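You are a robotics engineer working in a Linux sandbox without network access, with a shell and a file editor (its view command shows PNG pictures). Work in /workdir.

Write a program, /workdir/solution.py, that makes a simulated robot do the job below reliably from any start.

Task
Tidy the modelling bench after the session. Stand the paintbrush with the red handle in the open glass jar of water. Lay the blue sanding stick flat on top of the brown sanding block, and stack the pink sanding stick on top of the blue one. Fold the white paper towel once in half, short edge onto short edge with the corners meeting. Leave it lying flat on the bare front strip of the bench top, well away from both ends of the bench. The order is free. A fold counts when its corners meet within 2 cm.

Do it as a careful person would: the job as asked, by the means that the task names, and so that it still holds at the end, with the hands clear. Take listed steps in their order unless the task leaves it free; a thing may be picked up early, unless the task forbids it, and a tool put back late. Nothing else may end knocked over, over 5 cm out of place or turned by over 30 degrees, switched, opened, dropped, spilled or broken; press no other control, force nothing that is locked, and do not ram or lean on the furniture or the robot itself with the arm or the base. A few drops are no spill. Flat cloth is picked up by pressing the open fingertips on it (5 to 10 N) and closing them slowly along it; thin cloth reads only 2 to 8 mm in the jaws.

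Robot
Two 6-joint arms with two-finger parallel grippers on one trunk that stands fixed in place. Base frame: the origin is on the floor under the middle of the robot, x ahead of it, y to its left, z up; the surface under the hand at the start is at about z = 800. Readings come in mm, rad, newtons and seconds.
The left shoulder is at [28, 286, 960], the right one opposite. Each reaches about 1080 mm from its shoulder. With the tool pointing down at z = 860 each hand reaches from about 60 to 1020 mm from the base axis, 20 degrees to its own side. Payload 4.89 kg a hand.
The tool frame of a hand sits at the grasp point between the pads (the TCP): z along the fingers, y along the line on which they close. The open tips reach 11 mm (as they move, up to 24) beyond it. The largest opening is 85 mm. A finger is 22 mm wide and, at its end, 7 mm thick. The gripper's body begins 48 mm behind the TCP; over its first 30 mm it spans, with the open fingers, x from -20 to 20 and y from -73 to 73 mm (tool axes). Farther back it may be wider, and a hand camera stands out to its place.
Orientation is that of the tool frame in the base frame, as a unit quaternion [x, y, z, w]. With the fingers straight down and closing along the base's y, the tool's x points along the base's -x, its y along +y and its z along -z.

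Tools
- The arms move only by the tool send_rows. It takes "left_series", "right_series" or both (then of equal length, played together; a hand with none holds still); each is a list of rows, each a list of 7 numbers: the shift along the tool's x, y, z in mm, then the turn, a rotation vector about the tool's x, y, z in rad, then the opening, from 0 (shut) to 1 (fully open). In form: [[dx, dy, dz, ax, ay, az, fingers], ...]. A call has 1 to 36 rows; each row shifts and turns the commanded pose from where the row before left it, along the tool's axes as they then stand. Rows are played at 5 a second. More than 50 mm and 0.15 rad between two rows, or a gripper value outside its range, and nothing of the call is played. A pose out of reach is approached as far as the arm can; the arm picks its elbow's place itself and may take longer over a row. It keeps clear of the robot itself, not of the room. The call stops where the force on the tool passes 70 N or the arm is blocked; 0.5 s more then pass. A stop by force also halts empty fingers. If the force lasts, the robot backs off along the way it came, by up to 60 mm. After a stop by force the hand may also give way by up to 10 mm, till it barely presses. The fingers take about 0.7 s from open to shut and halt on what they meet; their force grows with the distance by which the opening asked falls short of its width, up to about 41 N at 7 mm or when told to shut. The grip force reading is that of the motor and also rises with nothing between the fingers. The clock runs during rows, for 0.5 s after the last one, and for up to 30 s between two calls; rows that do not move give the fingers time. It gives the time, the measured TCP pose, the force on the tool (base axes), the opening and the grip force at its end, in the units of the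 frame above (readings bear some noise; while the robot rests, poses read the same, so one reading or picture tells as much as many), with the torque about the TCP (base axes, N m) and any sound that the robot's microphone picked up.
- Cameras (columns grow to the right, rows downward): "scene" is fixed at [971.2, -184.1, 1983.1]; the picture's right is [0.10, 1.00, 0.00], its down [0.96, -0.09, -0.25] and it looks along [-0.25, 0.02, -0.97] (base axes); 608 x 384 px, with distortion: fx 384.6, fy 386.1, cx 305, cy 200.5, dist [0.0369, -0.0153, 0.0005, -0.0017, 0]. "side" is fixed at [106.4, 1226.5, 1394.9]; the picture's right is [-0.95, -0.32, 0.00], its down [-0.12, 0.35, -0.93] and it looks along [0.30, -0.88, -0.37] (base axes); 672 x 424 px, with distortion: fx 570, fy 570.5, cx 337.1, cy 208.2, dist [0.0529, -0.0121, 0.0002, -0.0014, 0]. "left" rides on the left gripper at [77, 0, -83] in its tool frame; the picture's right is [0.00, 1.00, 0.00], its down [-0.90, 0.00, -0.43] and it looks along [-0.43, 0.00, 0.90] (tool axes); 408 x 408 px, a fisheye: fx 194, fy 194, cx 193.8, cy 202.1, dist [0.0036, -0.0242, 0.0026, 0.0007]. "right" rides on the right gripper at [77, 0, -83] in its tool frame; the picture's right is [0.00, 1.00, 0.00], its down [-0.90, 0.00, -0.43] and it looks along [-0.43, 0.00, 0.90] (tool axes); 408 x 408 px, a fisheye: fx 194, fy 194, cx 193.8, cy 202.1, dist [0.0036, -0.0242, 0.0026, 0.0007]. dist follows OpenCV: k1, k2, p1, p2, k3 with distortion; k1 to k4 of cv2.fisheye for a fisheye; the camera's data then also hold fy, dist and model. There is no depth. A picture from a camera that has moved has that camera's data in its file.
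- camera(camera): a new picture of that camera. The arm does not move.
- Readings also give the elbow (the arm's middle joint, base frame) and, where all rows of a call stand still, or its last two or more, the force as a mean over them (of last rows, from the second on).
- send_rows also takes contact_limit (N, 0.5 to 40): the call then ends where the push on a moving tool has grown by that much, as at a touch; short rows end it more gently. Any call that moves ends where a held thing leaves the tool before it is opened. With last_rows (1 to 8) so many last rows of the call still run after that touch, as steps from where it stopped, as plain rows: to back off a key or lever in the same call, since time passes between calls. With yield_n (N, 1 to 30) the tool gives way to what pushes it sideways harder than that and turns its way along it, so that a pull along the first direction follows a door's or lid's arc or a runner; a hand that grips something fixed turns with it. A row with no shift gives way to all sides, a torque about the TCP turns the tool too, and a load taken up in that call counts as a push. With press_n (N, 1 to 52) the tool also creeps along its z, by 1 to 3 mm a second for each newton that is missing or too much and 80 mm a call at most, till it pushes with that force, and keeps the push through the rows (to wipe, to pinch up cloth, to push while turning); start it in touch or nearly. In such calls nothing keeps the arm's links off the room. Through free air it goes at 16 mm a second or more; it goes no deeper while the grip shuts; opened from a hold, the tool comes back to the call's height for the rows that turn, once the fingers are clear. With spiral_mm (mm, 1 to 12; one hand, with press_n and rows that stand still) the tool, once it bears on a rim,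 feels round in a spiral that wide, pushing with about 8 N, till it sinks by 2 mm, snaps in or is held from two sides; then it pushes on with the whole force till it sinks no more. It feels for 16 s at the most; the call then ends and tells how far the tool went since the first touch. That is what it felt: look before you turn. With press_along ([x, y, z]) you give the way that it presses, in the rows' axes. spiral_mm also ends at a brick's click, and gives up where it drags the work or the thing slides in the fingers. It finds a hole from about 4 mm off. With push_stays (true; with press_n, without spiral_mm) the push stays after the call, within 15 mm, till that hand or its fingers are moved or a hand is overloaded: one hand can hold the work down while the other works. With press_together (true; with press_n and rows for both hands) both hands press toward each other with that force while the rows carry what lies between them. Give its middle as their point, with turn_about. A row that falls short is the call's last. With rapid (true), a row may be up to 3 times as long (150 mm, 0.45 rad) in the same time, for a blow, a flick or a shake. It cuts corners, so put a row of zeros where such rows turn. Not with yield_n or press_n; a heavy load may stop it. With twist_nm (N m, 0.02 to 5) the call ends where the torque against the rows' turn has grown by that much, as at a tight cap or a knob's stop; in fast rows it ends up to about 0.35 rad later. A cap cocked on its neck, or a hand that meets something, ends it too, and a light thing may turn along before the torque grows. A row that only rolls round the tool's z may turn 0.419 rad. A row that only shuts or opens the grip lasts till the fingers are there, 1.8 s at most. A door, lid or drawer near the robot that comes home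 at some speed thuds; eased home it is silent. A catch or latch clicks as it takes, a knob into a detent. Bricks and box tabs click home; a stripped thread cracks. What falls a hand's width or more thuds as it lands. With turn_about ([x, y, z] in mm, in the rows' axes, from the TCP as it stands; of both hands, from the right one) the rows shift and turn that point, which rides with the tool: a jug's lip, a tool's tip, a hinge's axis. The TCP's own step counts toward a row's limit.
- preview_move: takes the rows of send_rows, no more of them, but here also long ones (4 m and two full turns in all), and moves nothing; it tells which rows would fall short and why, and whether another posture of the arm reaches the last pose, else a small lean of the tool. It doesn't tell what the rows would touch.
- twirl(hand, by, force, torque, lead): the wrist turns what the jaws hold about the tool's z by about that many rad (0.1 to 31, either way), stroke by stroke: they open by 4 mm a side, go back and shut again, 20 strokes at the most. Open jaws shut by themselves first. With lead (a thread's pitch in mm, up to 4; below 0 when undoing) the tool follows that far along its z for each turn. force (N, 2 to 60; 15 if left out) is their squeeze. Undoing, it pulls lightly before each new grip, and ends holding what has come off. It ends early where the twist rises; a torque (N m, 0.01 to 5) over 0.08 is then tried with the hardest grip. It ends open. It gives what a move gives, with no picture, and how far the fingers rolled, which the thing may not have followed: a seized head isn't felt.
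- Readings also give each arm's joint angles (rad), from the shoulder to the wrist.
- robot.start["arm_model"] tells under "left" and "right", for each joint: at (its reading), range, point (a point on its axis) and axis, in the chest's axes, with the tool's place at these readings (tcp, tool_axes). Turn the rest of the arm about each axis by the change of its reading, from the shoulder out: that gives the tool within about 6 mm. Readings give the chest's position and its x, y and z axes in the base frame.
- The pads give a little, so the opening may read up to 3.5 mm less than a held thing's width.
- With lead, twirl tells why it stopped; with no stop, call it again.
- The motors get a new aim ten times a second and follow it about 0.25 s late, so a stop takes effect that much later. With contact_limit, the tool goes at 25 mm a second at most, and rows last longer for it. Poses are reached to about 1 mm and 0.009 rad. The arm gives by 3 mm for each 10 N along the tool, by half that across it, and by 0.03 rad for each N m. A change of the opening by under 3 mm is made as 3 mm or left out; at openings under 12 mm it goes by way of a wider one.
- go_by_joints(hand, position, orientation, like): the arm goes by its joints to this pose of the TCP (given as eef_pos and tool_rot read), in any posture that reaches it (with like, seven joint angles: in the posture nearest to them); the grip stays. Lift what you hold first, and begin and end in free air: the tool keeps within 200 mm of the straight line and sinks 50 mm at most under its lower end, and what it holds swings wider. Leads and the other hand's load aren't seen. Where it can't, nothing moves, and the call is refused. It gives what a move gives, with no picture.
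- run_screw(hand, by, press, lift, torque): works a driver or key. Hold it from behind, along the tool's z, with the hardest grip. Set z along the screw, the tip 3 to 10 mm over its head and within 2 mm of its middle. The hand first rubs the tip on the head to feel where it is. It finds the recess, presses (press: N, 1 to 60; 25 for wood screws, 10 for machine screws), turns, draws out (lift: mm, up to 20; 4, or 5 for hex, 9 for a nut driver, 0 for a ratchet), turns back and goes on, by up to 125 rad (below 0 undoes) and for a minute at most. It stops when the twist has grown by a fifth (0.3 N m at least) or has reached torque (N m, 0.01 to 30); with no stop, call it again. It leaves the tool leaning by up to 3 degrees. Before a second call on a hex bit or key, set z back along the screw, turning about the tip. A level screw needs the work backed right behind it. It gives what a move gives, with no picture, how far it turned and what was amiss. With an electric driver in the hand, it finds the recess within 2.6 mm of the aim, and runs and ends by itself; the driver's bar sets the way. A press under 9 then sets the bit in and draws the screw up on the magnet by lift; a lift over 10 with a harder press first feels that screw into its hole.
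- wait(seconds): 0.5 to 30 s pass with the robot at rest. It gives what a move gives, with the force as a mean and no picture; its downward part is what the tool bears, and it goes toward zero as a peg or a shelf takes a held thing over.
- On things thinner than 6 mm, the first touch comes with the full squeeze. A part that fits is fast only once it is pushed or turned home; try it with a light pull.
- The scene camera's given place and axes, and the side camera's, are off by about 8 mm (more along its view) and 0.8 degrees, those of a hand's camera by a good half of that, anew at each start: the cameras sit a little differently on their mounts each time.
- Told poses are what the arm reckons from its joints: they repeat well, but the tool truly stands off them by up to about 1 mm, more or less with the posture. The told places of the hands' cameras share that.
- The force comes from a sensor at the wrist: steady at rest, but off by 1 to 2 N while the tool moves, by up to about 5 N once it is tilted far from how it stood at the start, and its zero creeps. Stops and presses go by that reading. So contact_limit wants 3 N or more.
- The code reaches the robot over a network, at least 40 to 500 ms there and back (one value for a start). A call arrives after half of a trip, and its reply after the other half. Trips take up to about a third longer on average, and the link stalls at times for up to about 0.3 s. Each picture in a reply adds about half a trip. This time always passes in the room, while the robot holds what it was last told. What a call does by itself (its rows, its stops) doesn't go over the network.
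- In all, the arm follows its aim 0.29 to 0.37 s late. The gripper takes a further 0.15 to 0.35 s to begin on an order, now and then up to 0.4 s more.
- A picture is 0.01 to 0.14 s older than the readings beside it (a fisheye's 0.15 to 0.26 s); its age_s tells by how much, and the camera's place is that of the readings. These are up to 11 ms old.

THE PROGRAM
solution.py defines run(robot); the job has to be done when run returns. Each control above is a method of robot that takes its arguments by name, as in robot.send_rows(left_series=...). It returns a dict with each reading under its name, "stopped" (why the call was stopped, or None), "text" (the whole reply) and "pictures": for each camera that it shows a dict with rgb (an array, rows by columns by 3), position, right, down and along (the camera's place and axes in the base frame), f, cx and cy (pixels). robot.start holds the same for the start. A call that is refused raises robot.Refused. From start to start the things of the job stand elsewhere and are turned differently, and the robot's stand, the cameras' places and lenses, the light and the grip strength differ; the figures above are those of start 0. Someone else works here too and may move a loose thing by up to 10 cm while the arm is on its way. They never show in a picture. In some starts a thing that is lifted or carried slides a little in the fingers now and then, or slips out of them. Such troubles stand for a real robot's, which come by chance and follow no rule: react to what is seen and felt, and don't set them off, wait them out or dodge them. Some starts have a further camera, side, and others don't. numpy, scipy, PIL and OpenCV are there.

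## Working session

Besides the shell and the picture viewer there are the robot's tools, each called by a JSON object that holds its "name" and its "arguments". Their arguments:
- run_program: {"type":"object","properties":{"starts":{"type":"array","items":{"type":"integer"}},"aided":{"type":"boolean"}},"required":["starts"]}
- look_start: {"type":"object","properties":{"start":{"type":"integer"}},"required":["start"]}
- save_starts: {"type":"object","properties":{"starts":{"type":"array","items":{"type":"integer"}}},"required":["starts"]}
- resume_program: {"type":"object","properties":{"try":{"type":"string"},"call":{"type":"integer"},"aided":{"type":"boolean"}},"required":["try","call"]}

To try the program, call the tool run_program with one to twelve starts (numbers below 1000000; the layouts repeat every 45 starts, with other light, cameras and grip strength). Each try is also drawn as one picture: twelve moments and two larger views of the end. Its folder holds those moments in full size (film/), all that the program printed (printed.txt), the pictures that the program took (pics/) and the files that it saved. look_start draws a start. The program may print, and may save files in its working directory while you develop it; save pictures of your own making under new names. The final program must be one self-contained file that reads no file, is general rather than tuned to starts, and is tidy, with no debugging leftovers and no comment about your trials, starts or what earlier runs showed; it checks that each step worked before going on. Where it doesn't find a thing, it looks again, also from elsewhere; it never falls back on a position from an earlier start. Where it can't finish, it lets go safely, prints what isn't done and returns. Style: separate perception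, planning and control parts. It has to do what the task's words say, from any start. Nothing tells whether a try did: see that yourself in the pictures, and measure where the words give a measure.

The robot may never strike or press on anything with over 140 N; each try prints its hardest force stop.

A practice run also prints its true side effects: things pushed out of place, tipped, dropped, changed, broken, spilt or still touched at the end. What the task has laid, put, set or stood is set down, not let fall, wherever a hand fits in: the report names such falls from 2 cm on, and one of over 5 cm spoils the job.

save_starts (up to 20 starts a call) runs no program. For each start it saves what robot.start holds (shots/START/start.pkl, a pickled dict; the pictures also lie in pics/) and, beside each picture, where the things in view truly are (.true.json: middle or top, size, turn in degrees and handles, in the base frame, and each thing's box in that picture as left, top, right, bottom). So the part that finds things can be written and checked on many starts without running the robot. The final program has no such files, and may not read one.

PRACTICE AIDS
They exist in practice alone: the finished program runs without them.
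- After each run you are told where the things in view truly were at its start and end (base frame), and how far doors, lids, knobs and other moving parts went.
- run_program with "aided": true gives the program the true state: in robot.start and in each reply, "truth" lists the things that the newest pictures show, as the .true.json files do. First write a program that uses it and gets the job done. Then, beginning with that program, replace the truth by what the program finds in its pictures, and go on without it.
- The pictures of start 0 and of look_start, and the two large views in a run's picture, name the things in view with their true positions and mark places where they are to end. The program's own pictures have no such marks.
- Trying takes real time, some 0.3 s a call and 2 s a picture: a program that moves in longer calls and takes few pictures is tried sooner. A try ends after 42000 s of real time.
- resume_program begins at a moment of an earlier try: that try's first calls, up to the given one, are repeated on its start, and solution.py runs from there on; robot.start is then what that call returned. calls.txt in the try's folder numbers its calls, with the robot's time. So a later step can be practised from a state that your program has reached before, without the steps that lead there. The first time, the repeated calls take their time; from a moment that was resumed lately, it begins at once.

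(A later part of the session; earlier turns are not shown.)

```bash
cd /workdir; cat src/c_plan.py
```

```text
def other_hand(hand):
    return HANDS[1 - HANDS.index(hand)]


def backed_off(pose, distance):
    return shifted(pose, -pose[:3, 2] * distance)


def footprint(size, spacing=10.0):
    """Points that cover the underside of a thing."""
    xs, ys = (np.linspace(-side / 2, side / 2, int(side / spacing) + 2) for side in size[:2])
    return np.array([(x, y, 0.0) for x in xs for y in ys])


class Handling:
    """How a long, thin thing is taken from the bench. A grasp is the tool's frame in the thing's frame."""

    def __init__(self, width, opening, squeeze, ends, floor, spare, choices):
        self.width, self.opening, self.squeeze, self.floor, self.spare = width, opening, squeeze, floor, spare
        self.spine = np.array([(x, 0, floor + 4) for x in np.linspace(*ends, 9)])
        self.costs = np.array([choice[0] for choice in choices])
        # The jaws may come down askew; shutting, they line the thing up.
        self.approaches = np.array([self.grasp(x, yaw + skew, lean) for _, x, yaw, skew, lean in choices])
        self.grasps = np.array([self.grasp(x, yaw, lean) for _, x, yaw, _, lean in choices])

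    def grasp(self, x, yaw, lean):
        """The fingertips' lowest corners stay just above what the thing lies on."""
        height = self.floor + self.spare + FINGER_HALF_WIDTH * abs(np.sin(lean))
        return tool_at((x, 0, height), tool_axes(yaw, lean), self.width)

    def load(self, grasp):
        """Spheres in the tool's frame that cover the held thing."""
        return np.c_[apply(inverse(grasp), self.spine), np.full(len(self.spine), 10.0)]


# Leaning the tool along a stick lengthens the arm's reach.
STICK_HANDLING = Handling(STICK[1], 44.0, 11.0, (-STICK[0] / 2, STICK[0] / 2), 0.0, 1.5, [
    (abs(lean) * (4 if lean > 0 else 6) + abs(x) / 20, x, yaw, 0, lean)
    for yaw in (0, np.pi) for lean in (0, 0.15, 0.3, 0.45, -0.15, -0.3) for x in (0, 15, -15, 30, -30)])
# The brush is held behind its middle, the camera towards the bristles.
BRUSH_HANDLING = Handling(6.0, 30.0, 0.0, (-BRUSH_LENGTH, 0), -BRUSH_RADIUS, 0.4, [
    (abs(lean - 0.3) * 3 + min(abs(x + 118) / 12, 2) + abs(skew) * 6, x, 0, skew, lean)
    for lean in (0.3, 0.15, 0, 0.5, -0.3) for x in (-118, -108, -132, -85, -60) for skew in (0, 0.2, -0.2)])
RELAY_COST = 2.5
SAFE_HEIGHT = 95.0
# The brush on its way into the jar: its tip's offset from the jar's axis, its tip's height, and its slant.
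DIP_STAGES = [(0, JAR_HEIGHT + 35, 0.33), (0, JAR_HEIGHT - 5, 0.33), (12, 22, 0.36), (14, JAR_FLOOR + 3, 0.38)]


def places_on_block(block):
    """(cost, frame) for a stick on the middle of the block, best along it."""
    top = raised(block, BLOCK[2])
    return [(abs(np.sin(yaw)) * 2, top @ level_frame(0, 0, 0, yaw)) for yaw in np.arange(24) * np.pi / 12]


def places_on_stick(stick):
    return [(0.0, raised(stick, STICK[2]) @ level_frame(0, 0, 0, yaw)) for yaw in (0, np.pi)]


def brush_in_jar(jar, heading, stage):
    offset, height, slant = stage
    around = turn(UP * heading)
    return frame(jar[:3, 3] + around @ (offset, 0, height), around @ turn((0, np.pi / 2 - slant, 0)))


PINCH_OPENING = 52.0
PINCH_INSET = 16.0   # from the towel's long edges
PINCH_AIM = -3.5     # along the towel: the half that ends on top loses less length in the fold


def towel_grips(crease, height, opening=0.0, lean=0.0):
    """Each hand's pose with its fingertips above the frame crease, closing along its x, the camera outward."""
    poses = {}
    for hand, side in zip(HANDS, (1, -1)):
        axes = turn((0, lean, 0)) @ tool_axes(side * np.pi / 2)
        poses[hand] = crease @ tool_at((0, side * (TOWEL[1] / 2 - PINCH_INSET), height), axes, opening)
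    return poses


def fold_paths(place):
    """Each hand's path that lays the towel, hanging by its middle, down as a folded sheet around place."""
    hang = (TOWEL[0] - PINCH_OPENING) / 2 + 15
    grips = [towel_grips(place @ frame((130 * share - 86, 0, 0)), hang + (8 - hang) * share, lean=0.7 * share)
             for share in PATH_SHARES]
    return {hand: np.array([grip[hand] for grip in grips]) for hand in HANDS}


class Planner:
    """Chooses grasps, places and routes that the arms can reach and that keep clear of the room."""

    def __init__(self, start):
        chest = np.array(start["chest position"])
        self.arms = {hand: Arm(hand, start["arm_model"][hand], chest) for hand in HANDS}
        self.bench = None
        self.jar = None
        self.brush_in_jar = False

    def home(self, hand):
        """Where a hand waits, clear of the other arm's work."""
        side = self.arms[hand].side
        return frame((400, side * 520, BENCH_Z + 270), tool_axes(np.pi + side * 0.3))

    # ---- room to move

    def clearance(self, hand, poses, opening, load=None, other=None):
        """For each pose, how far arm and load stay from everything; far below zero if it is out of reach."""
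        poses = np.asarray(poses)
        arm = self.arms[hand]
        result = np.full(len(poses), -1000.0)
        reached = arm.solve(poses)[1] > 0.02
        if not reached.any():
            return result
        wrist, forearm, rest = arm.spheres(poses[reached], opening)
        bulky = wrist[:, wrist[0, :, 3] > 12]
        if load is not None:
            wrist = np.concatenate([wrist, placed_spheres(poses[reached], load)], 1)
        moving = np.concatenate([wrist, forearm], 1)
        gaps = [(self.room_distance(moving[..., :3]) - moving[..., 3]).min(1),
                (bulky[..., 2] - bulky[..., 3]).min(1) - BENCH_Z + 10, sphere_gap(wrist, rest)]
        if other is not None:
            others = other[reached] if other.ndim == 3 else other[None]
            their_arm = np.concatenate(self.arms[other_hand(hand)].spheres(others, FULL_OPENING), 1)
            gaps.append(sphere_gap(moving[:, moving[0, :, 3] > 9], their_arm[:, their_arm[0, :, 3] > 12]) - 10)
        result[reached] = np.minimum.reduce(gaps)
        return result

    def room_distance(self, points):
        distances = [box_distance(points, box) for box in STAND]
        if self.bench is not None:
            on_bench = apply(inverse(self.bench), points)
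            distances += [box_distance(on_bench, box) for box in KEEP_OUT]
        if self.jar is not None:
            off = points - self.jar[:3, 3]
            beside = np.linalg.norm(off[..., :2], axis=-1)
            # The jar's place is known better than the furniture's, so it needs less margin.
            distances.append(np.hypot(np.maximum(beside - JAR_RADIUS, 0), np.maximum(off[..., 2] - JAR_HEIGHT, 0)) + 6)
            if self.brush_in_jar:
                distances.append(np.hypot(np.maximum(beside - 90, 0), np.maximum(off[..., 2] - BRUSH_LENGTH, 0)))
        return np.minimum.reduce(distances)

    def penalty(self, hand, poses, opening):
        """For each pose, a cost of working there: nothing where there is room, endless where there is none."""
        poses = np.asarray(poses)
        flat = poses.reshape(-1, 4, 4)
        gap = self.clearance(hand, flat, opening, other=self.home(other_hand(hand)))
        joints, slack, _ = self.arms[hand].solve(flat)
        cost = np.maximum(0, 30 - gap) / 10 + np.maximum(0, 0.2 - slack) * 6 + np.maximum(0, 0.65 - joints[:, 2]) * 5
        return np.where((gap < 10) | (slack < 0.05) | (joints[:, 2] < 0.38), np.inf, cost).reshape(poses.shape[:-2])

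    def visit_penalty(self, hand, poses, opening):
        """The penalty for coming down to each pose from above."""
        above = np.array(poses)
        above[..., 2, 3] += 75
        return np.maximum(self.penalty(hand, poses, opening), self.penalty(hand, above, opening))

    def routes(self, starts, goals, opening, load=None):
        """Moves, each with the rows of one hand or both, that take the hands to their goals."""
        if len(goals) == 2:
            together = {hand: self.route(hand, starts[hand], goals[hand], opening) for hand in HANDS}
            rows = np.arange(max(map(len, together.values())))
            left, right = (track[np.minimum(rows, len(track) - 1)] for track in together.values())
            if self.clearance("left", left, opening, other=right).min() > -5:
                return [together]
        for order in itertools.permutations(goals):
            poses, moves = dict(starts), []
            try:
                for hand in order:
                    moves.append({hand: self.route(hand, poses[hand], goals[hand], opening, load, poses[other_hand(hand)])})
                    poses[hand] = goals[hand]
                return moves
            except Trouble:
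                continue
        raise Trouble("there is no free way for the " + " and the ".join(goals) + " hand")

    def route(self, hand, start, goal, opening, load=None, other=None):
        """The rows from start to goal: up to a safe height, across, and down."""
        step = 45.0 if load is None else 35.0
        ends = self.clearance(hand, [start, goal], opening, load, other)
        needed = min(12.0, ends[ends > -999].min(initial=15) - 3)
        for across in self.crossings(hand, start, goal, opening, load):
            spin = self.arms[hand].solve(across)[0][:, 5]
            if np.abs(np.diff(spin)).max() > 1.0:
                continue
            legs = [blend(start, across[0]), across, blend(across[-1], goal)]
            if min(self.clearance(hand, leg, opening, load, other).min() for leg in legs) >= needed:
                moving = [leg for leg in legs if np.abs(leg - leg[0]).max() > 1e-3] or legs[:1]
                return np.concatenate([in_rows(leg, step) for leg in moving])
        raise Trouble(f"no free way for the {hand} hand")

    def crossings(self, hand, start, goal, opening, load):
        """Paths from above start to above goal, the best first. A load goes low over the bare strip if it can."""
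        low_points = np.array([(0, 0, tip_reach(opening), 0)] if load is None else load)

        def lifted(path, extra, may_go_low=False):
            points = placed_spheres(path, low_points)[..., :3]
            floor = self.carrying_height(points) if may_go_low else SAFE_HEIGHT
            height = path[:, 2, 3] + np.maximum(BENCH_Z + floor + extra - points[..., 2], 0).max(1)
            height = ndimage.uniform_filter1d(ndimage.maximum_filter1d(height, 5, mode="nearest"), 5, mode="nearest")
            return np.array([raised(pose, z - pose[2, 3]) for pose, z in zip(path, height)])

        def lane(x):
            return [np.r_[x, end[1:3, 3]] for end in (start, goal)]

        windings = (0, 1, -1)
        if load is not None and abs(start[1, 3] - goal[1, 3]) > 120:
            for x, winding in itertools.product((50, 0, 100), windings):
                yield lifted(blend(start, goal, lane(self.bench[0, 3] + x), winding), 0, True)
        for extra in (0, 55, 125):
            for winding in windings:
                yield lifted(blend(start, goal, (), winding), extra, load is not None)
            yield lifted(self.arms[hand].swing(start, goal), extra)
            for x, winding in itertools.product((480, 580), windings):
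                yield lifted(blend(start, goal, lane(x), winding), extra)

    def carrying_height(self, points):
        """How high above the bench these points of a load have to be."""
        on_bench = apply(inverse(self.bench), points)
        heights = np.where(on_bench[..., 0] < STRIP_HALF[0] + 20, 35.0, 62.0)
        near_jar = self.jar is None or np.linalg.norm((points - self.jar[:3, 3])[..., :2], axis=-1) < 120
        return np.where(near_jar, SAFE_HEIGHT, heights)

    def viewpoint(self, hand, point, height=220.0, yaw=np.pi):
        """A pose from which the hand's camera looks down on point, its fingers out of the way."""
        outward = unit((point - self.arms[hand].base) * (1, 1, 0))
        costs, poses = [], []
        for swing, lean, out in itertools.product(np.arange(-6, 6) * np.pi / 6, (0, 0.25, 0.5), (0, -60, 60, -120, -200)):
            camera_side = turn(UP * (yaw + swing))[:, 0]
            tip = np.r_[point[:2], BENCH_Z + height] + outward * out - camera_side * 25
            poses.append(tool_at(tip, tool_axes(yaw + swing, np.sign(camera_side @ outward) * lean)))
            costs.append(abs(swing) * 0.5 + lean * 2 + abs(out) / 60)
        costs = costs + self.penalty(hand, poses, FULL_OPENING)
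        if not np.isfinite(costs.min()):
            raise Trouble(f"no place for the {hand} hand to look from")
        return poses[costs.argmin()]

    # ---- errands: taking a thing from where it lies to where it belongs

    def errand(self, handling, thing, finish, relays):
        """(hand, approach, grasp, relay): the best grasp of thing from which the errand can be finished.

        finish(hand, grasps) gives the cost of finishing with each grasp. Where it is better to lay the
        thing down first, on one of the (cost, frame) relays, and to take it anew, relay is that frame.
        """
        def by_hand(cost):
            return np.array([cost(hand) for hand in HANDS])

        def taking(place):
            return by_hand(lambda hand: self.visit_penalty(hand, place @ handling.approaches, handling.opening)) + handling.costs

        take, onward = taking(thing), by_hand(lambda hand: finish(hand, handling.grasps))
        best, chosen = take + onward, None
        for cost, relay in sorted(relays, key=lambda option: option[0]):
            if take.min() + RELAY_COST + cost + (onward + handling.costs).min() >= best.min():
                break
            lay = by_hand(lambda hand: self.visit_penalty(hand, relay @ handling.grasps, handling.opening))
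            total = take + lay + RELAY_COST + cost + (taking(relay) + onward).min()
            if total.min() < best.min():
                best, chosen = total, relay
        if not np.isfinite(best.min()):
            raise Trouble("no hand can take it there")
        hand, index = np.unravel_index(best.argmin(), best.shape)
        return HANDS[hand], handling.approaches[index], handling.grasps[index], chosen

    def relays(self, handling, side, in_the_way):
        """(cost, frame) of free places on the front strip, on this side (1: left), to lay a thing down."""
        places = []
        middle = frame(-handling.spine.mean(0) * (1, 0, 0) - UP * handling.floor)
        for x, y, yaw in itertools.product((0, 50, -50), (170, 230, 290, 360), np.arange(8) * np.pi / 4):
            place = self.bench @ level_frame(x, 50 + side * y, 0, yaw) @ middle
            spine = apply(place, handling.spine)
            free = all(np.linalg.norm(spine[:, None, :2] - points[:, :2], axis=-1).min() > 45 for points in in_the_way)
            if free and np.abs(apply(inverse(self.bench), spine)[:, 0]).max() < STRIP_HALF[0] - 8:
                places.append((abs(x) / 200 + (y - 170) / 200, place))
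        return places

    def stick_place(self, hand, grasps, places):
        """For each grasp, the least cost of laying a stick on one of the (cost, frame) places, and that frame."""
        frames = np.array([place for _, place in places])
        costs = self.visit_penalty(hand, frames[None] @ np.asarray(grasps)[:, None], STICK_HANDLING.opening)
        costs = costs + [cost for cost, _ in places]
        return costs.min(1), frames[costs.argmin(1)]

    def dip_heading(self, hand, grasps):
        """For each grasp, the least cost of standing the brush in the jar, and the side to do it from."""
        towards_base = self.arms[hand].base - self.jar[:3, 3]
        swings = np.arange(-8, 8) * np.pi / 8
        headings = np.arctan2(towards_base[1], towards_base[0]) + swings
        distinct, index = np.unique(grasps, axis=0, return_inverse=True)
        stages = np.array([[brush_in_jar(self.jar, heading, DIP_STAGES[k]) for k in (0, -1)] for heading in headings])
        costs = self.penalty(hand, stages[None] @ distinct[:, None, None], BRUSH_HANDLING.opening).max(2)
        costs = costs + np.abs(swings) * 0.3 + 3.0 * (hand == "left")
        return costs.min(1)[index], headings[costs.argmin(1)][index]
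```

```bash
cd /workdir; cat src/d_control.py src/e_job.py
```

```text
# ======================================================================================
# 4. Control
# ======================================================================================

class Hands:
    """Moves the arms along tracks of tool frames and works the grippers."""

    def __init__(self, robot, planner):
        self.robot, self.planner = robot, planner
        self.state = robot.start
        self.asked = {hand: min(self.width(hand), FULL_OPENING) for hand in HANDS}

    def pose(self, hand):
        return tool_pose(self.state, hand)

    def width(self, hand):
        return self.state[hand + "_grip_width"]

    def play(self, tracks, openings=None, **options):
        """Plays a track for each given hand, together, while the openings change evenly. Tells why it stopped."""
        count = max(len(track) for track in tracks.values())
        grips = {hand: np.linspace(self.asked[hand], (openings or {}).get(hand, self.asked[hand]), count + 1)[1:]
                 for hand in tracks}
        for first in range(0, count, 36):
            rows = {hand + "_series": [] for hand in tracks}
            for hand, track in tracks.items():
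                before = self.pose(hand)
                for index in range(first, min(first + 36, count)):
                    after = track[min(index, len(track) - 1)]
                    self.asked[hand] = grips[hand][index]
                    rows[hand + "_series"].append(row_between(before, after, self.asked[hand]))
                    before = after
            try:
                self.state = self.robot.send_rows(**rows, **options)
            except self.robot.Refused as refusal:
                raise Trouble(f"a move was refused: {refusal}") from refusal
            if self.state["stopped"]:
                return self.state["stopped"]
        return None

    def follow(self, tracks, openings=None):
        """Plays tracks through free air and makes sure that the hands have arrived."""
        stopped = self.play(tracks, openings)
        if stopped:
            raise Trouble(stopped)
        for hand, track in tracks.items():
            if np.linalg.norm(self.pose(hand)[:3, 3] - track[-1][:3, 3]) > 8:
                raise Trouble(f"the {hand} hand fell short")

    def line(self, goals, step=25.0, opening=None):
        """Straight moves of one hand or both."""
        self.follow({hand: glide(self.pose(hand), goal, step) for hand, goal in goals.items()},
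                    None if opening is None else dict.fromkeys(goals, opening))

    def travel(self, goals, opening=None, load=None):
        """Takes hands to far poses over the things on the bench; load is what a single hand carries."""
        widest = max([opening or 0.0] + [self.width(hand) for hand in goals])
        for tracks in self.planner.routes({hand: self.pose(hand) for hand in HANDS}, goals, widest, load):
            self.follow(tracks, None if opening is None else dict.fromkeys(tracks, opening))

    def make_room(self, hand):
        """Sends the other hand home."""
        other = other_hand(hand)
        if apart(self.pose(other), self.planner.home(other)) > 30:
            self.travel({other: self.planner.home(other)})

    def grip(self, hands, opening, rows=1):
        self.follow({hand: [self.pose(hand)] * rows for hand in hands}, dict.fromkeys(hands, opening))

    def pinch(self):
        """Both hands press their open fingertips on the cloth under them and shut them slowly."""
        for rows, opening in ((6, PINCH_OPENING), (12, 0.0)):
            tracks = {hand: [self.pose(hand) @ frame((0.025 * row * (opening == 0), 0, 0)) for row in range(1, rows + 1)]
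                      for hand in HANDS}
            stopped = self.play(tracks, dict.fromkeys(HANDS, opening), press_n=8.0)
            if stopped:
                raise Trouble(stopped)

    def feel_down(self, hand, depth, force=3.5):
        """Lowers the hand slowly until it touches something; tells whether it did."""
        start = self.pose(hand)
        track = [raised(start, -down) for down in np.linspace(0, depth, int(depth / 2.5) + 2)[1:]]
        stopped = self.play({hand: track}, contact_limit=force)
        if stopped and "force" not in stopped:
            raise Trouble(stopped)
        return bool(stopped)


def row_between(before, after, opening):
    step = inverse(before) @ after
    return [*map(float, step[:3, 3]), *map(float, Rotation.from_matrix(step[:3, :3]).as_rotvec()),
            float(np.clip(opening / FULL_OPENING, 0, 1))]


# ======================================================================================
# 5. The job
# ======================================================================================

class Job:
    def __init__(self, robot):
        self.planner = Planner(robot.start)
        self.hands = Hands(robot, self.planner)
        self.eyes = Eyes(robot, self.planner)
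        self.seen = {}

    def survey(self):
        planner, hands, eyes = self.planner, self.hands, self.eyes
        planner.bench = eyes.bench()
        for swing, height, back in ((0, 230, 0), (1.9, 160, 30), (-1.9, 160, 30)):
            goals = {}
            for hand, y in (("left", 235), ("right", -125)):
                spot = apply(planner.bench, (190 - back, y, height))
                side = planner.arms[hand].side
                goals[hand] = tool_at(spot, tool_axes(np.pi - side * (0.2 + swing)))
            hands.travel(goals, FULL_OPENING)
            eyes.look(*HANDS)
        eyes.look("scene")
        hands.travel({hand: planner.viewpoint(hand, apply(planner.bench, (0, y, 0)), 250)
                      for hand, y in (("left", 380), ("right", -330))})
        eyes.look("left", "right", "scene")
        for name in ("blue", "pink", "block", "jar", "brush", "towel"):
            self.seen[name] = eyes.find(name)
        planner.jar = self.seen["jar"]

    def pick(self, hand, name, handling, grasp):
        hands, eyes = self.hands, self.eyes
        opening, width, squeeze = handling.opening, handling.width, handling.squeeze
        hands.make_room(hand)
        hands.travel({hand: raised(self.seen[name] @ grasp, 75)}, opening + 10)
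        for height in (75, 20):
            if height < 75:
                hands.line({hand: raised(self.seen[name] @ grasp, height)}, opening=opening)
            eyes.look(hand)
            before, self.seen[name] = self.seen[name], eyes.find(name)
            if apart(before @ grasp, self.seen[name] @ grasp) > 12 or abs(wrap(yaw_of(before) - yaw_of(self.seen[name]))) > 0.2:
                raise Trouble(f"the {name} has moved")
        goal = self.seen[name] @ grasp
        hands.line({hand: raised(goal, 5)}, step=12)
        hands.feel_down(hand, 13)
        advance = (tip_reach(width) - tip_reach(opening)) * -goal[2, 2]
        z = (hands.pose(hand)[2, 3] + 0.5 - advance * 0 + advance - goal[2, 3]).round(1)
        hands.line({hand: raised(hands.pose(hand), advance + handling.spare)})
        hands.follow({hand: [raised(hands.pose(hand), 0.02 * k) for k in range(8)]}, {hand: squeeze})
        hands.grip([hand], squeeze, 1)
        print("touch", z, "width", hands.width(hand))
        hands.line({hand: raised(hands.pose(hand), 30)}, step=12)
        eyes.look(hand)
        if hands.width(hand) < width - 4:
            raise Trouble("missed")
        return eyes.held(name, hand)

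    def set_down(self, hand, name, place, grasp):
        hands, eyes = self.hands, self.eyes
        hands.line({hand: raised(place @ grasp, 4)}, step=10)
        touched = hands.feel_down(hand, 10)
        z = (hands.pose(hand)[2, 3] - (place @ grasp)[2, 3]).round(1)
        hands.grip([hand], 34)
        hands.line({hand: raised(hands.pose(hand), 70)}, opening=60)
        eyes.look(hand)
        self.seen[name] = eyes.find(name)
        print("set down", touched, z, (inverse(place) @ self.seen[name])[:3, 3].round(1))

    def in_the_way(self, name):
        sizes = {"towel": TOWEL, "blue": STICK, "pink": STICK, "jar": (100, 100)}
        return [apply(self.seen[other], footprint(size)) for other, size in sizes.items() if other != name]

    def move_stick(self, name):
        hands, planner, eyes = self.hands, self.planner, self.eyes
        base = "block" if name == "blue" else "blue"
        places = lambda: (places_on_block if name == "blue" else places_on_stick)(self.seen[base])
        hand, approach, grasp, relay = planner.errand(
            STICK_HANDLING, self.seen[name], lambda hand, grasps: planner.stick_place(hand, grasps, places())[0],
            planner.relays(STICK_HANDLING, 1, self.in_the_way(name)))
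        print(name, hand[0], "relay" if relay is not None else "direct", "%.2f %d" % (split_axes(grasp[:3, :3])[1][1], (grasp @ (0, 0, 24, 1))[0]))
        grasp = self.pick(hand, name, STICK_HANDLING, approach)
        load = STICK_HANDLING.load(grasp)
        if relay is None:
            place = planner.stick_place(hand, [grasp], places())[1][0]
            goal = place @ grasp
            options = [shifted(goal, goal[:3, 1] * side - unit(goal[:3, 0] * (1, 1, 0)) * back + UP * 55) for back in (35, 0) for side in (38, -38)]
            hands.travel({hand: options[(planner.penalty(hand, options, 19) + (0, 0, 1, 1)).argmin()]}, load=load)
            eyes.look(hand)
            self.seen[base] = eyes.find(base)
            grasp = eyes.held(name, hand)
            place = planner.stick_place(hand, [grasp], places())[1][0]
            hands.line({hand: raised(place @ grasp, 20)}, step=20)
        else:
            place = relay
            hands.travel({hand: raised(place @ grasp, 20)}, load=load)
        eyes.look(hand)
        self.set_down(hand, name, place, eyes.held(name, hand))
        return relay is None

    def fold_towel(self):
        hands, planner, eyes = self.hands, self.planner, self.eyes
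        crease = lambda: self.seen["towel"] @ frame((PINCH_AIM, 0, 0))
        hands.travel(towel_grips(crease(), 130), PINCH_OPENING)
        for height in (130, 35):
            if height < 130:
                hands.line(towel_grips(crease(), height, PINCH_OPENING))
            eyes.look(*HANDS)
            before, self.seen["towel"] = self.seen["towel"], eyes.find("towel")
            if apart(before, self.seen["towel"]) > 15:
                raise Trouble("the towel has moved")
        hands.line(towel_grips(crease(), 8, PINCH_OPENING), step=12)
        hands.pinch()
        print("pinch", hands.width("left"), hands.width("right"))
        place = level_frame(planner.bench[0, 3], crease()[1, 3], BENCH_Z, yaw_of(crease()))
        paths = fold_paths(place)
        hands.line({hand: raised(hands.pose(hand), paths[hand][0][2, 3] - hands.pose(hand)[2, 3]) for hand in HANDS}, step=17)
        hands.line({hand: path[0] for hand, path in paths.items()}, step=17)
        eyes.look(*HANDS)
        hands.follow({hand: in_rows(path, 8) for hand, path in paths.items()})
        hands.grip(HANDS, 14)
        hands.line({hand: shifted(path[-1], place[:3, :3] @ (30, 0, 22)) for hand, path in paths.items()}, step=10)
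        hands.line(towel_grips(place, 130), step=35, opening=70)
        eyes.look(*HANDS, "scene")
        t = eyes.T["paper towel"]
        c = np.array(t["own_corners"])
        print("fold", (c[1] - c[0])[:2], (c[2] - c[3])[:2], (c[0] - planner.bench[:3, 3]), t["top_z"], t["lies_open"])
        hands.travel({hand: planner.home(hand) for hand in HANDS})
        return True

    def stand_brush(self):
        hands, planner, eyes = self.hands, self.planner, self.eyes
        hands.make_room("right")
        hands.travel({"right": planner.viewpoint("right", self.seen["jar"][:3, 3], 150)}, FULL_OPENING)
        eyes.look("right")
        hand, approach, grasp, relay = planner.errand(
            BRUSH_HANDLING, self.seen["brush"], lambda hand, grasps: planner.dip_heading(hand, grasps)[0],
            planner.relays(BRUSH_HANDLING, -1, self.in_the_way("brush")))
        print("brush", hand[0], "relay" if relay is not None else "direct", "%.2f %.2f %d" % (split_axes(approach[:3, :3])[0], split_axes(grasp[:3, :3])[1][1], (grasp @ (0, 0, 24, 1))[0]))
        grasp = self.pick(hand, "brush", BRUSH_HANDLING, approach)
        load = BRUSH_HANDLING.load(grasp)
        if relay is not None:
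            hands.travel({hand: raised(relay @ grasp, 20)}, load=load)
            self.set_down(hand, "brush", relay, grasp)
            return False
        heading = planner.dip_heading(hand, [grasp])[1][0]
        stage = lambda k: brush_in_jar(planner.jar, heading, DIP_STAGES[k]) @ grasp
        hands.travel({hand: stage(0)}, load=load)
        eyes.look(hand, "scene")
        planner.jar = eyes.find("jar")
        if apart(hands.pose(hand), stage(0)) > 10:
            print("jar moved")
            hands.travel({hand: stage(0)}, load=load)
            eyes.look(hand)
        hands.line({hand: raised(stage(0), -22)})
        eyes.look(hand)
        hands.line({hand: stage(1)}, step=12)
        hands.line({hand: stage(2)}, step=12)
        eyes.look(hand)
        hands.line({hand: stage(3)}, step=8)
        print("dip", hands.feel_down(hand, 9, 3), (hands.pose(hand)[2, 3] - stage(3)[2, 3]).round(1))
        eyes.look(hand)
        hands.grip([hand], 20, 2)
        eyes.look(hand)
        hands.line({hand: backed_off(hands.pose(hand), 50)}, step=15)
        hands.line({hand: raised(hands.pose(hand), 50)}, opening=70)
        eyes.look(hand, "scene")
        planner.brush_in_jar = True
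        hands.travel({hand: planner.home(hand)})
        eyes.look(hand, "scene")
        return True


def run(robot):
    job = Job(robot)
    job.survey()
    for step in (lambda: job.move_stick("blue"), lambda: job.move_stick("pink"), job.fold_towel, job.stand_brush):
        for _ in range(5):
            try:
                if step():
                    break
            except Trouble as trouble:
                print("TROUBLE", str(trouble)[:75])
                for hand in HANDS:
                    job.eyes.look(hand)
                    job.hands.line({hand: raised(job.hands.pose(hand), max(0, 920 - job.hands.pose(hand)[2, 3]))})
                job.eyes.look("left", "right", "scene")
                for name in job.seen:
                    job.seen[name] = job.eyes.find(name)
                job.planner.jar = job.seen["jar"]
```

```bash
cd /workdir; cat dev/common.py dev/geo.py dev/sheet.py dev/showlog.py dev/truth_eyes.py dev/logger.py dev/aided.sh dev/fake.py; ls runs; ls runs/009_start1; ls runs/009_start1/pics | head -80 | tr '\n' ' '
```

```text
import pickle, json, glob, os, numpy as np, cv2
def load(s):
    d=pickle.load(open(f'/workdir/shots/{s}/start.pkl','rb'))
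    T={}
    for f in glob.glob(f'/workdir/shots/{s}/pics/*.true.json'):
        for t in json.load(open(f))['things']: T.setdefault(t['name'],t)
    return d,T
def save(name,rgb): cv2.imwrite(f'/workdir/view/{name}.png',np.ascontiguousarray(rgb[...,::-1]))
def tile(ims,n):
    h=max(i.shape[0] for i in ims); w=max(i.shape[1] for i in ims)
    r=(len(ims)+n-1)//n
    o=np.zeros((r*h,n*w,3),np.uint8)
    for k,i in enumerate(ims):
        if i.ndim==2: i=np.dstack([i]*3)
        o[k//n*h:k//n*h+i.shape[0],k%n*w:k%n*w+i.shape[1]]=i
    return o
def label(im,t):
    im=np.ascontiguousarray(im).copy(); cv2.putText(im,str(t),(4,16),0,0.55,(0,0,0),3); cv2.putText(im,str(t),(4,16),0,0.55,(255,255,0),1); return im
import numpy as np, cv2
class View:
    def __init__(s,p):
        s.rgb=np.asarray(p['rgb']) if 'rgb' in p else None; s.pos=np.array(p['position'],float)
        s.R=np.array([p['right'],p['down'],p['along']],float)
        s.f=np.array([p['f'],p.get('fy',p['f'])]); s.c=np.array([p['cx'],p['cy']]); s.k=np.array(p.get('dist',[0]*5),float); s.fish=p.get('model')=='fisheye'
    def project(s,P):
        q=(np.asarray(P,float)-s.pos)@s.R.T
        if s.fish:
            r=np.hypot(q[...,0],q[...,1])+1e-9; t=np.arctan2(r,q[...,2]); t2=t*t; k=s.k
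            d=t*(1+t2*(k[0]+t2*(k[1]+t2*(k[2]+t2*k[3]))))/r
            return q[...,:2]*d[...,None]*s.f+s.c
        z=np.maximum(q[...,2],1e-3); x=q[...,0]/z; y=q[...,1]/z; r2=np.minimum(x*x+y*y,2.5); k1,k2,p1,p2,k3=s.k
        g=1+r2*(k1+r2*(k2+r2*k3))
        return np.stack([x*g+2*p1*x*y+p2*(r2+2*x*x),y*g+p1*(r2+2*y*y)+2*p2*x*y],-1)*s.f+s.c
    def ray(s,uv):
        uv=np.asarray(uv,float).reshape(-1,1,2); K=np.array([[s.f[0],0,s.c[0]],[0,s.f[1],s.c[1]],[0,0,1]])
        n=(cv2.fisheye.undistortPoints(uv,K,s.k) if s.fish else cv2.undistortPoints(uv,K,s.k)).reshape(-1,2)
        d=np.c_[n,np.ones(len(n))]@s.R
        return d/np.linalg.norm(d,axis=1,keepdims=True)
    def hit(s,uv,z):
        d=s.ray(uv); return s.pos+d*((z-s.pos[2])/d[:,2])[:,None]
    def top(s,x0,x1,y0,y1,z,res):
        # picture: up = +x, left = +y
        X,Y=np.meshgrid(np.arange(x1,x0,-res),np.arange(y1,y0,-res),indexing='ij')
        uv=s.project(np.stack([X,Y,np.full_like(X,z,dtype=float)],-1)).astype(np.float32)
        return cv2.remap(s.rgb,uv[...,0],uv[...,1],cv2.INTER_CUBIC)
def tri(rays):
    A=np.zeros((3,3)); b=np.zeros(3)
    for o,d in rays:
        M=np.eye(3)-np.outer(d,d); A+=M; b+=M@o
    p=np.linalg.solve(A,b); return p,[round(float(np.linalg.norm(np.cross(p-o,d))),1) for o,d in rays]
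import sys
from common import *
# usage: sheet.py run[,run] cols scale crop(x0,y0,x1,y1[/side crop] or -) names...
n=int(sys.argv[2]); sc=float(sys.argv[3]); crop=sys.argv[4]
ims=[]
for run in sys.argv[1].split(','):
  run=(glob.glob(f'/workdir/runs/{run}') or glob.glob(f'/workdir/runs/{run}*'))[0]
  for nm in sys.argv[5:]:
    nm,_,sl=nm.partition('@')
    fs=sorted(glob.glob(f'{run}/pics/{nm}*.png') or glob.glob(f'{run}/{nm}*.png'))
    if sl: fs=eval(f'fs[{sl}]'); fs=fs if isinstance(fs,list) else [fs]
    for f in fs:
        im=cv2.imread(f)[...,::-1]
        if crop!='-':
            c=crop.split('/'); c=c[-1] if 'side' in f or 'scene' in f else c[0]
            x0,y0,x1,y1=map(int,c.split(',')); im=im[y0:y1,x0:x1]
        ims.append(label(cv2.resize(im,None,fx=sc,fy=sc,interpolation=cv2.INTER_CUBIC),run.split('start')[-1]+':'+os.path.basename(f)[:-4]))
save('sheet',tile(ims,n))
import sys,pickle,glob,numpy as np
L=pickle.load(open(glob.glob(f'/workdir/runs/{sys.argv[1]}*')[0]+'/log.pkl','rb'))
a,b=int(sys.argv[2]),int(sys.argv[3]); hs=sys.argv[4] if len(sys.argv)>4 else 'lr'; key=sys.argv[5] if len(sys.argv)>5 else None
for i,(n,kw,r) in enumerate(L):
    if not a<=i<=b: continue
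    if n=='camera':
        print(i,kw['camera'],[ {k:v for k,v in t.items() if k not in('size','name')} for t in r.get('truth',[]) if key and key in t['name']])
    else:
        print(i,{k[:5]:len(v) if isinstance(v,list) else v for k,v in kw.items()},r['time_s'],*[f"{h[0]}{np.round(r[h+'_eef_pos'],1).tolist()} F{np.round(r[h+'_wrist_force'],1).tolist()} w{r[h+'_grip_width']} g{r[h+'_grasp_force']}" for h in('left','right') if h[0] in hs],(r.get('stopped') or '')[:70], r.get('sound',''))
NAMES={'blue':'medium sanding stick','pink':'fine sanding stick','block':'coarse sanding block','jar':'rinse jar','brush':'wide brush','towel':'paper towel'}
def tool_pose(state,hand): return frame(state[hand+'_eef_pos'],Rotation.from_quat(state[hand+'_tool_rot']).as_matrix())
def true_frame(name,t):
    if name=='towel':
        c=np.array(t['own_corners']); e=c[1]-c[0]+c[2]-c[3]; m=c.mean(0)
        return level_frame(m[0],m[1],800,np.arctan2(e[1],e[0]))
    f=level_frame(*t['centre'],np.radians(t['yaw']))
    if name=='brush': return f@frame((BRUSH_LENGTH/2,0,0))
    return raised(f,-t['size'][2]/2)
def camf(p): return frame(p['position'],Rotation.from_matrix(np.column_stack([p['right'],p['down'],p['along']])).as_matrix())
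class Eyes:
    def __init__(s,robot,planner):
        s.robot=robot; s.T={t['name']:t for t in robot.start['truth']}; s.state=robot.start
        s.mount={h:inverse(tool_pose(s.state,h))@camf(s.state['pictures'][h]) for h in HANDS}; s.tool={}
    def bench(s): return frame(s.T['bench front']['top'])
    def look(s,*cams):
        for c in cams:
            s.state=s.robot.camera(camera=c); s.T.update({t['name']:t for t in s.state['truth']})
            if c in HANDS: s.tool[c]=camf(s.state['pictures'][c])@inverse(s.mount[c]) if 'taken' in s.state else tool_pose(s.state,c)
    def find(s,name): return true_frame(name,s.T[NAMES[name]])
    def held(s,name,hand): return inverse(s.find(name))@s.tool[hand]


import pickle as _pickle, time as _time
class _Logged:
    def __init__(s,robot):
        s._r=robot; s.start=robot.start; s.Refused=robot.Refused; s.log=[('start',{},s._strip(robot.start))]; s.t0=_time.time()
    def _strip(s,r):
        r=dict(r); r.pop('text',None); r['pictures']={c:{k:v for k,v in p.items() if k!='rgb'} for c,p in r.get('pictures',{}).items()}; return r
    def __getattr__(s,n):
        f=getattr(s._r,n)
        def g(**kw):
            r=f(**kw); x=s._strip(r); x['real']=_time.time()-s.t0; s.log.append((n,kw,x)); return r
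        return g
_run=run
def run(robot):
    r=_Logged(robot)
    try: _run(r)
    finally: _pickle.dump(r.log,open('log.pkl','wb')); print('real',round(_time.time()-r.t0),'cpu',round(_time.process_time()))
cd /workdir; cat src/a_common.py dev/truth_eyes.py src/c_kin.py src/c_plan.py src/d_control.py src/e_job.py dev/logger.py > solution.py
# kinematic stand-in for the robot, for checking plans offline with the true places
import sys,time,copy
from common import load
src=''.join(open(f).read() for f in ['../src/a_common.py','truth_eyes.py','../src/c_kin.py','../src/c_plan.py','../src/d_control.py','../src/e_job.py'])
exec(src)
class Fake:
    class Refused(Exception): pass
    def __init__(s,n):
        d,T=load(n); s.st=dict(d); s.T=copy.deepcopy(T); s.held={}; s.rows=0
        s.P={h:tool_pose(d,h) for h in HANDS}; s.start=s.reply()
    def reply(s,stopped=None):
        for h in HANDS:
            s.st[h+'_eef_pos']=s.P[h][:3,3].copy(); s.st[h+'_tool_rot']=Rotation.from_matrix(s.P[h][:3,:3]).as_quat()
        for h,(n,G) in s.held.items():
            F=s.P[h]@G; s.T[n]['centre']=F[:3,3].tolist(); s.T[n]['yaw']=np.degrees(yaw_of(F))
        s.st['truth']=copy.deepcopy(list(s.T.values())); s.st['stopped']=stopped; return dict(s.st)
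    def camera(s,camera): return s.reply()
    def send_rows(s,**kw):
        if 'press_n' in kw: return s.reply()
        if 'contact_limit' in kw:
            h=[h for h in HANDS if h+'_series' in kw][0]; s.P[h]=raised(s.P[h],-4); return s.reply('force')
        s.rows+=max(len(kw.get(h+'_series',[])) for h in HANDS)+3
        for h in HANDS:
            for r in kw.get(h+'_series',[]):
                assert np.linalg.norm(r[:3])<=50 and np.linalg.norm(r[3:6])<=.15,r
                s.P[h]=s.P[h]@frame(r[:3],turn(r[3:6])); w=r[6]*85
                if w<19 and h not in s.held and len(kw)==1:
                    for n in NAMES.values():
                        t=s.T[n]
                        if 'size' in t and np.linalg.norm(t['centre']-s.P[h][:3,3])<55 and t['size'][2]<10: s.held[h]=(n,inverse(s.P[h])@level_frame(*t['centre'],np.radians(t['yaw'])))
                if w>19.5 and h in s.held: s.reply(); del s.held[h]
                s.st[h+'_grip_width']=max(w,s.T[s.held[h][0]]['size'][1]) if h in s.held else w
        return s.reply()
import io,contextlib
for n in map(int,sys.argv[1:]):
    f=Fake(n); t=time.time(); o=io.StringIO()
    with contextlib.redirect_stdout(o):
        try: run(f)
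        except Trouble as e: print('TROUBLE fatal',e)
    print(n,'%.1fs sim %ds'%(time.time()-t,f.rows/5),' | '.join(l for l in o.getvalue().splitlines() if l.split()[0] in('blue','pink','brush','TROUBLE')).replace('array','').replace('np.float64','')[:330])
004_start0
005_start0
005_start3
005_start6
005_start9
006_start0
006_start3
006_start6
006_start9
007_start0
007_start1
007_start2
007_start26
008_start0
008_start1
008_start2
008_start26
009_start1
009_start10
009_start11
009_start13
009_start15
009_start21
009_start28
009_start29
009_start4
009_start5
009_start7
009_start8
010_start0
010_start5
010_start7
calls.txt
film
film.png
log.pkl
pics
printed.txt
solution.py
000_left.json 000_left.png 000_right.json 000_right.png 000_scene.json 000_scene.png 000_side.json 000_side.png 002_left.json 002_left.png 003_right.json 003_right.png 006_left.json 006_left.png 007_right.json 007_right.png 010_left.json 010_left.png 011_right.json 011_right.png 012_scene.json 012_scene.png 014_left.json 014_left.png 015_right.json 015_right.png 017_scene.json 017_scene.png 021_right.json 021_right.png 023_right.json 023_right.png 032_right.json 032_right.png 035_right.json 035_right.png 037_right.json 037_right.png 043_right.json 043_right.png 046_right.json 046_right.png 048_right.json 048_right.png 057_right.json 057_right.png 060_right.json 060_right.png 062_right.json 062_right.png 068_right.json 068_right.png 071_left.json 071_left.png 072_right.json 072_right.png 074_left.json 074_left.png 075_right.json 075_right.png 083_left.json 083_left.png 084_right.json 084_right.png 090_left.json 090_left.png 091_right.json 091_right.png 092_scene.json 092_scene.png 095_right.json 095_right.png 098_right.json 098_right.png 100_right.json 100_right.png 108_right.json 108_right.png 110_right.json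 110_right.png 
```

View /workdir/start0/pics/000_scene.png

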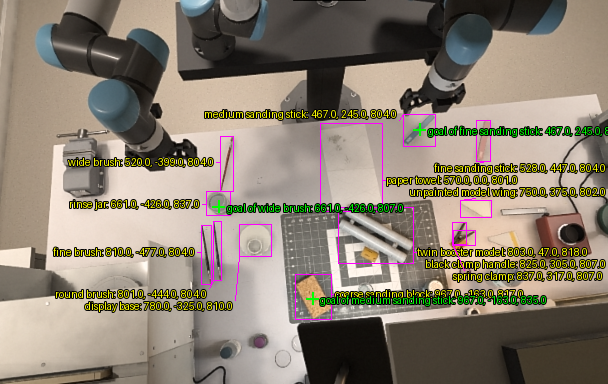

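```bash
cd /workdir/dev; python sheet.py 009_start1 4 1 - '0[01][0-9]_[lr]*@2:10'
```

```text
(no output)
```

View /workdir/view/sheet.png

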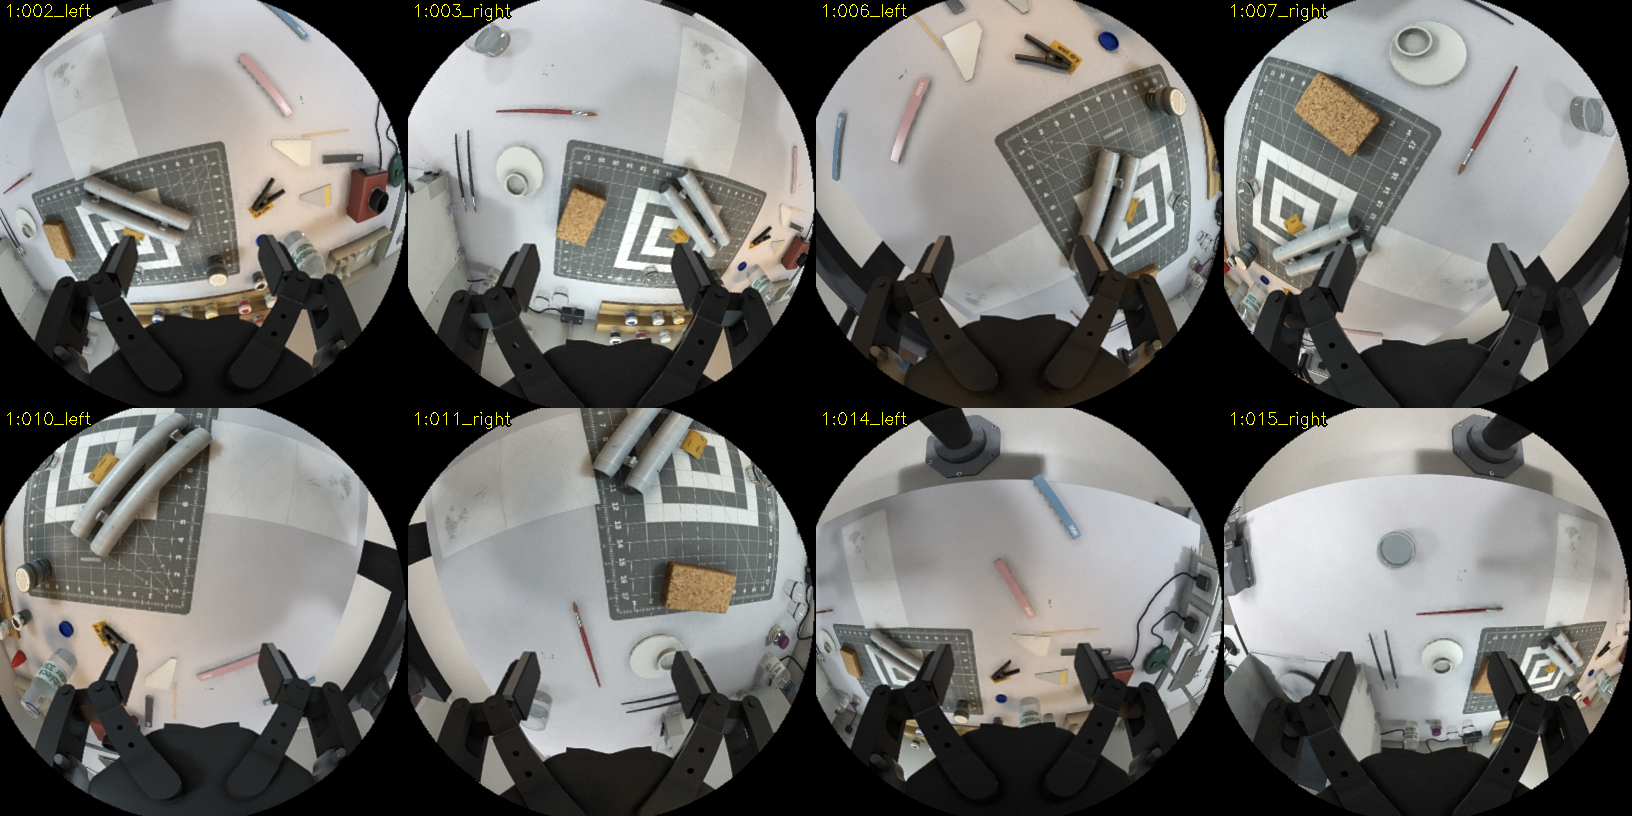

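```bash
cd /workdir/dev; python sheet.py 009_start1 4 1 - '0[2-6][0-9]_[lr]*'
```

```text
(no output)
```

View /workdir/view/sheet.png

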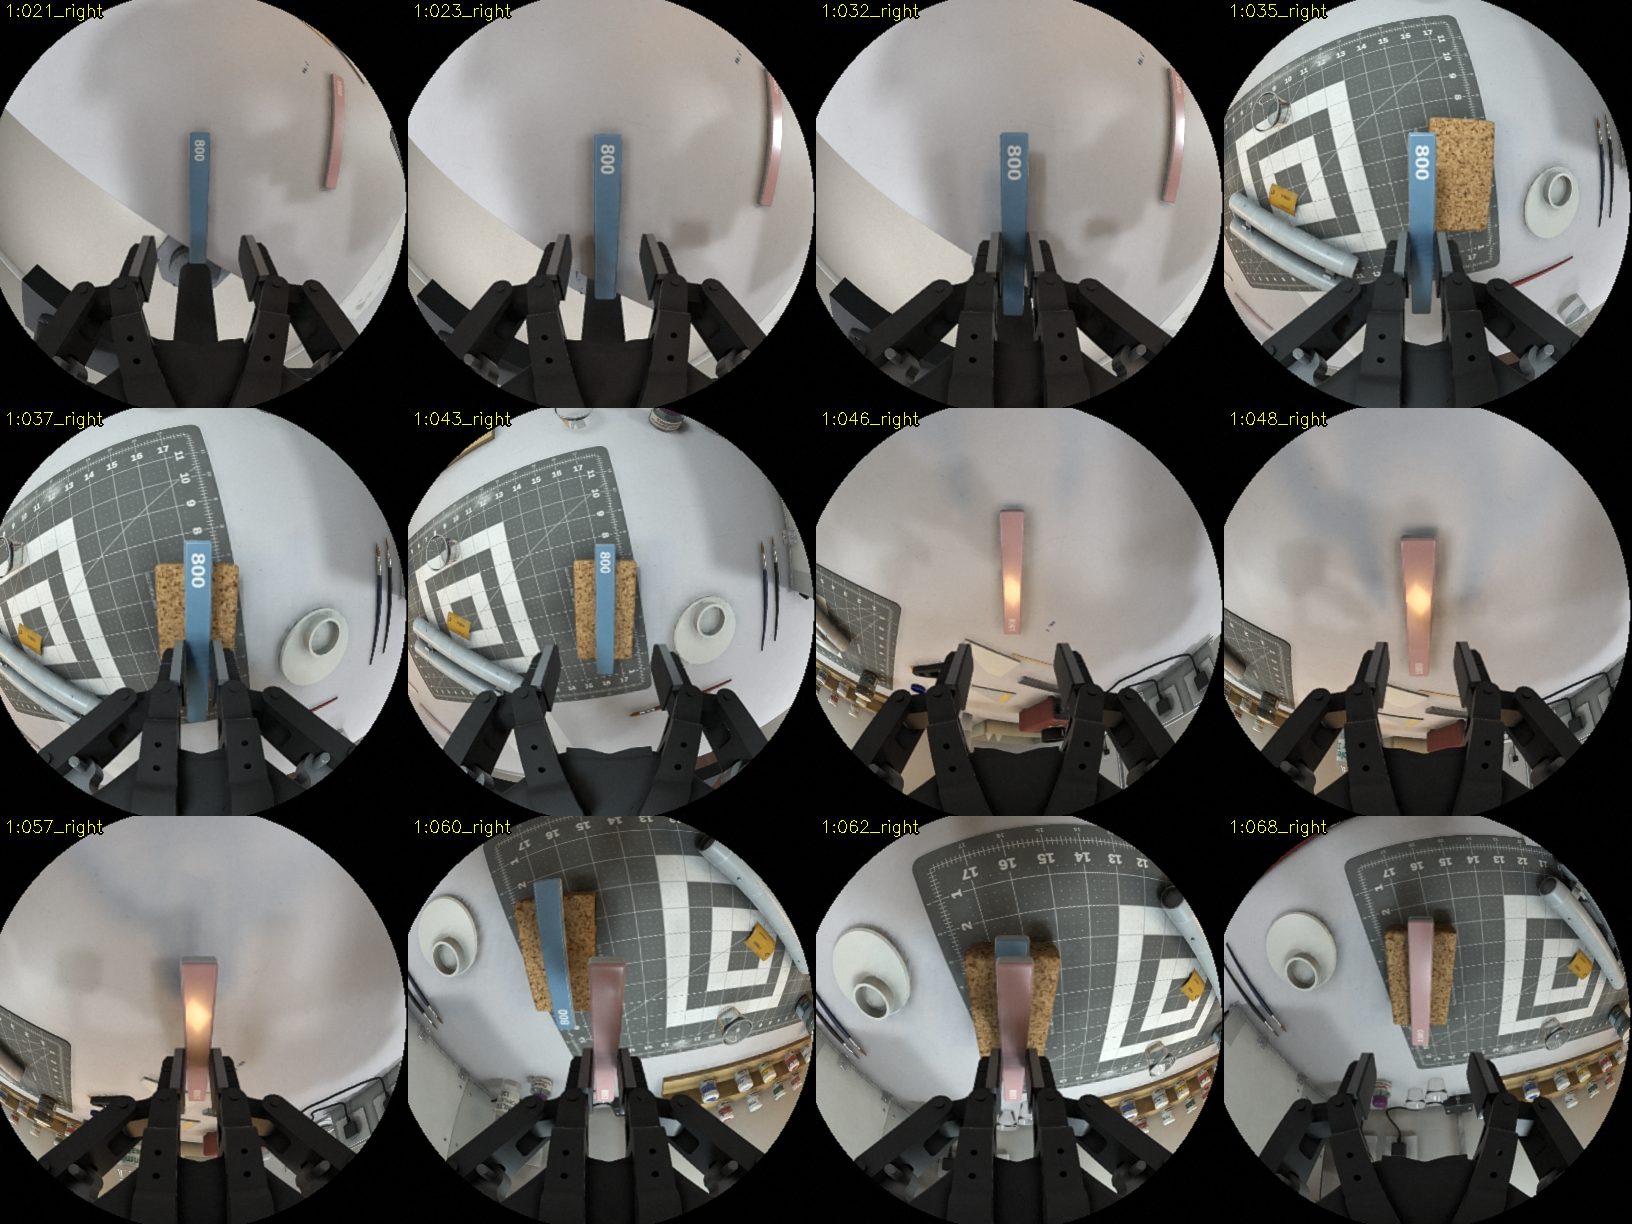

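```bash
cd /workdir/dev; python sheet.py 009_start1 5 0.85 - '0[7-9][0-9]_[lr]*' '1[0-9][0-9]_[lr]*'
```

```text
(no output)
```

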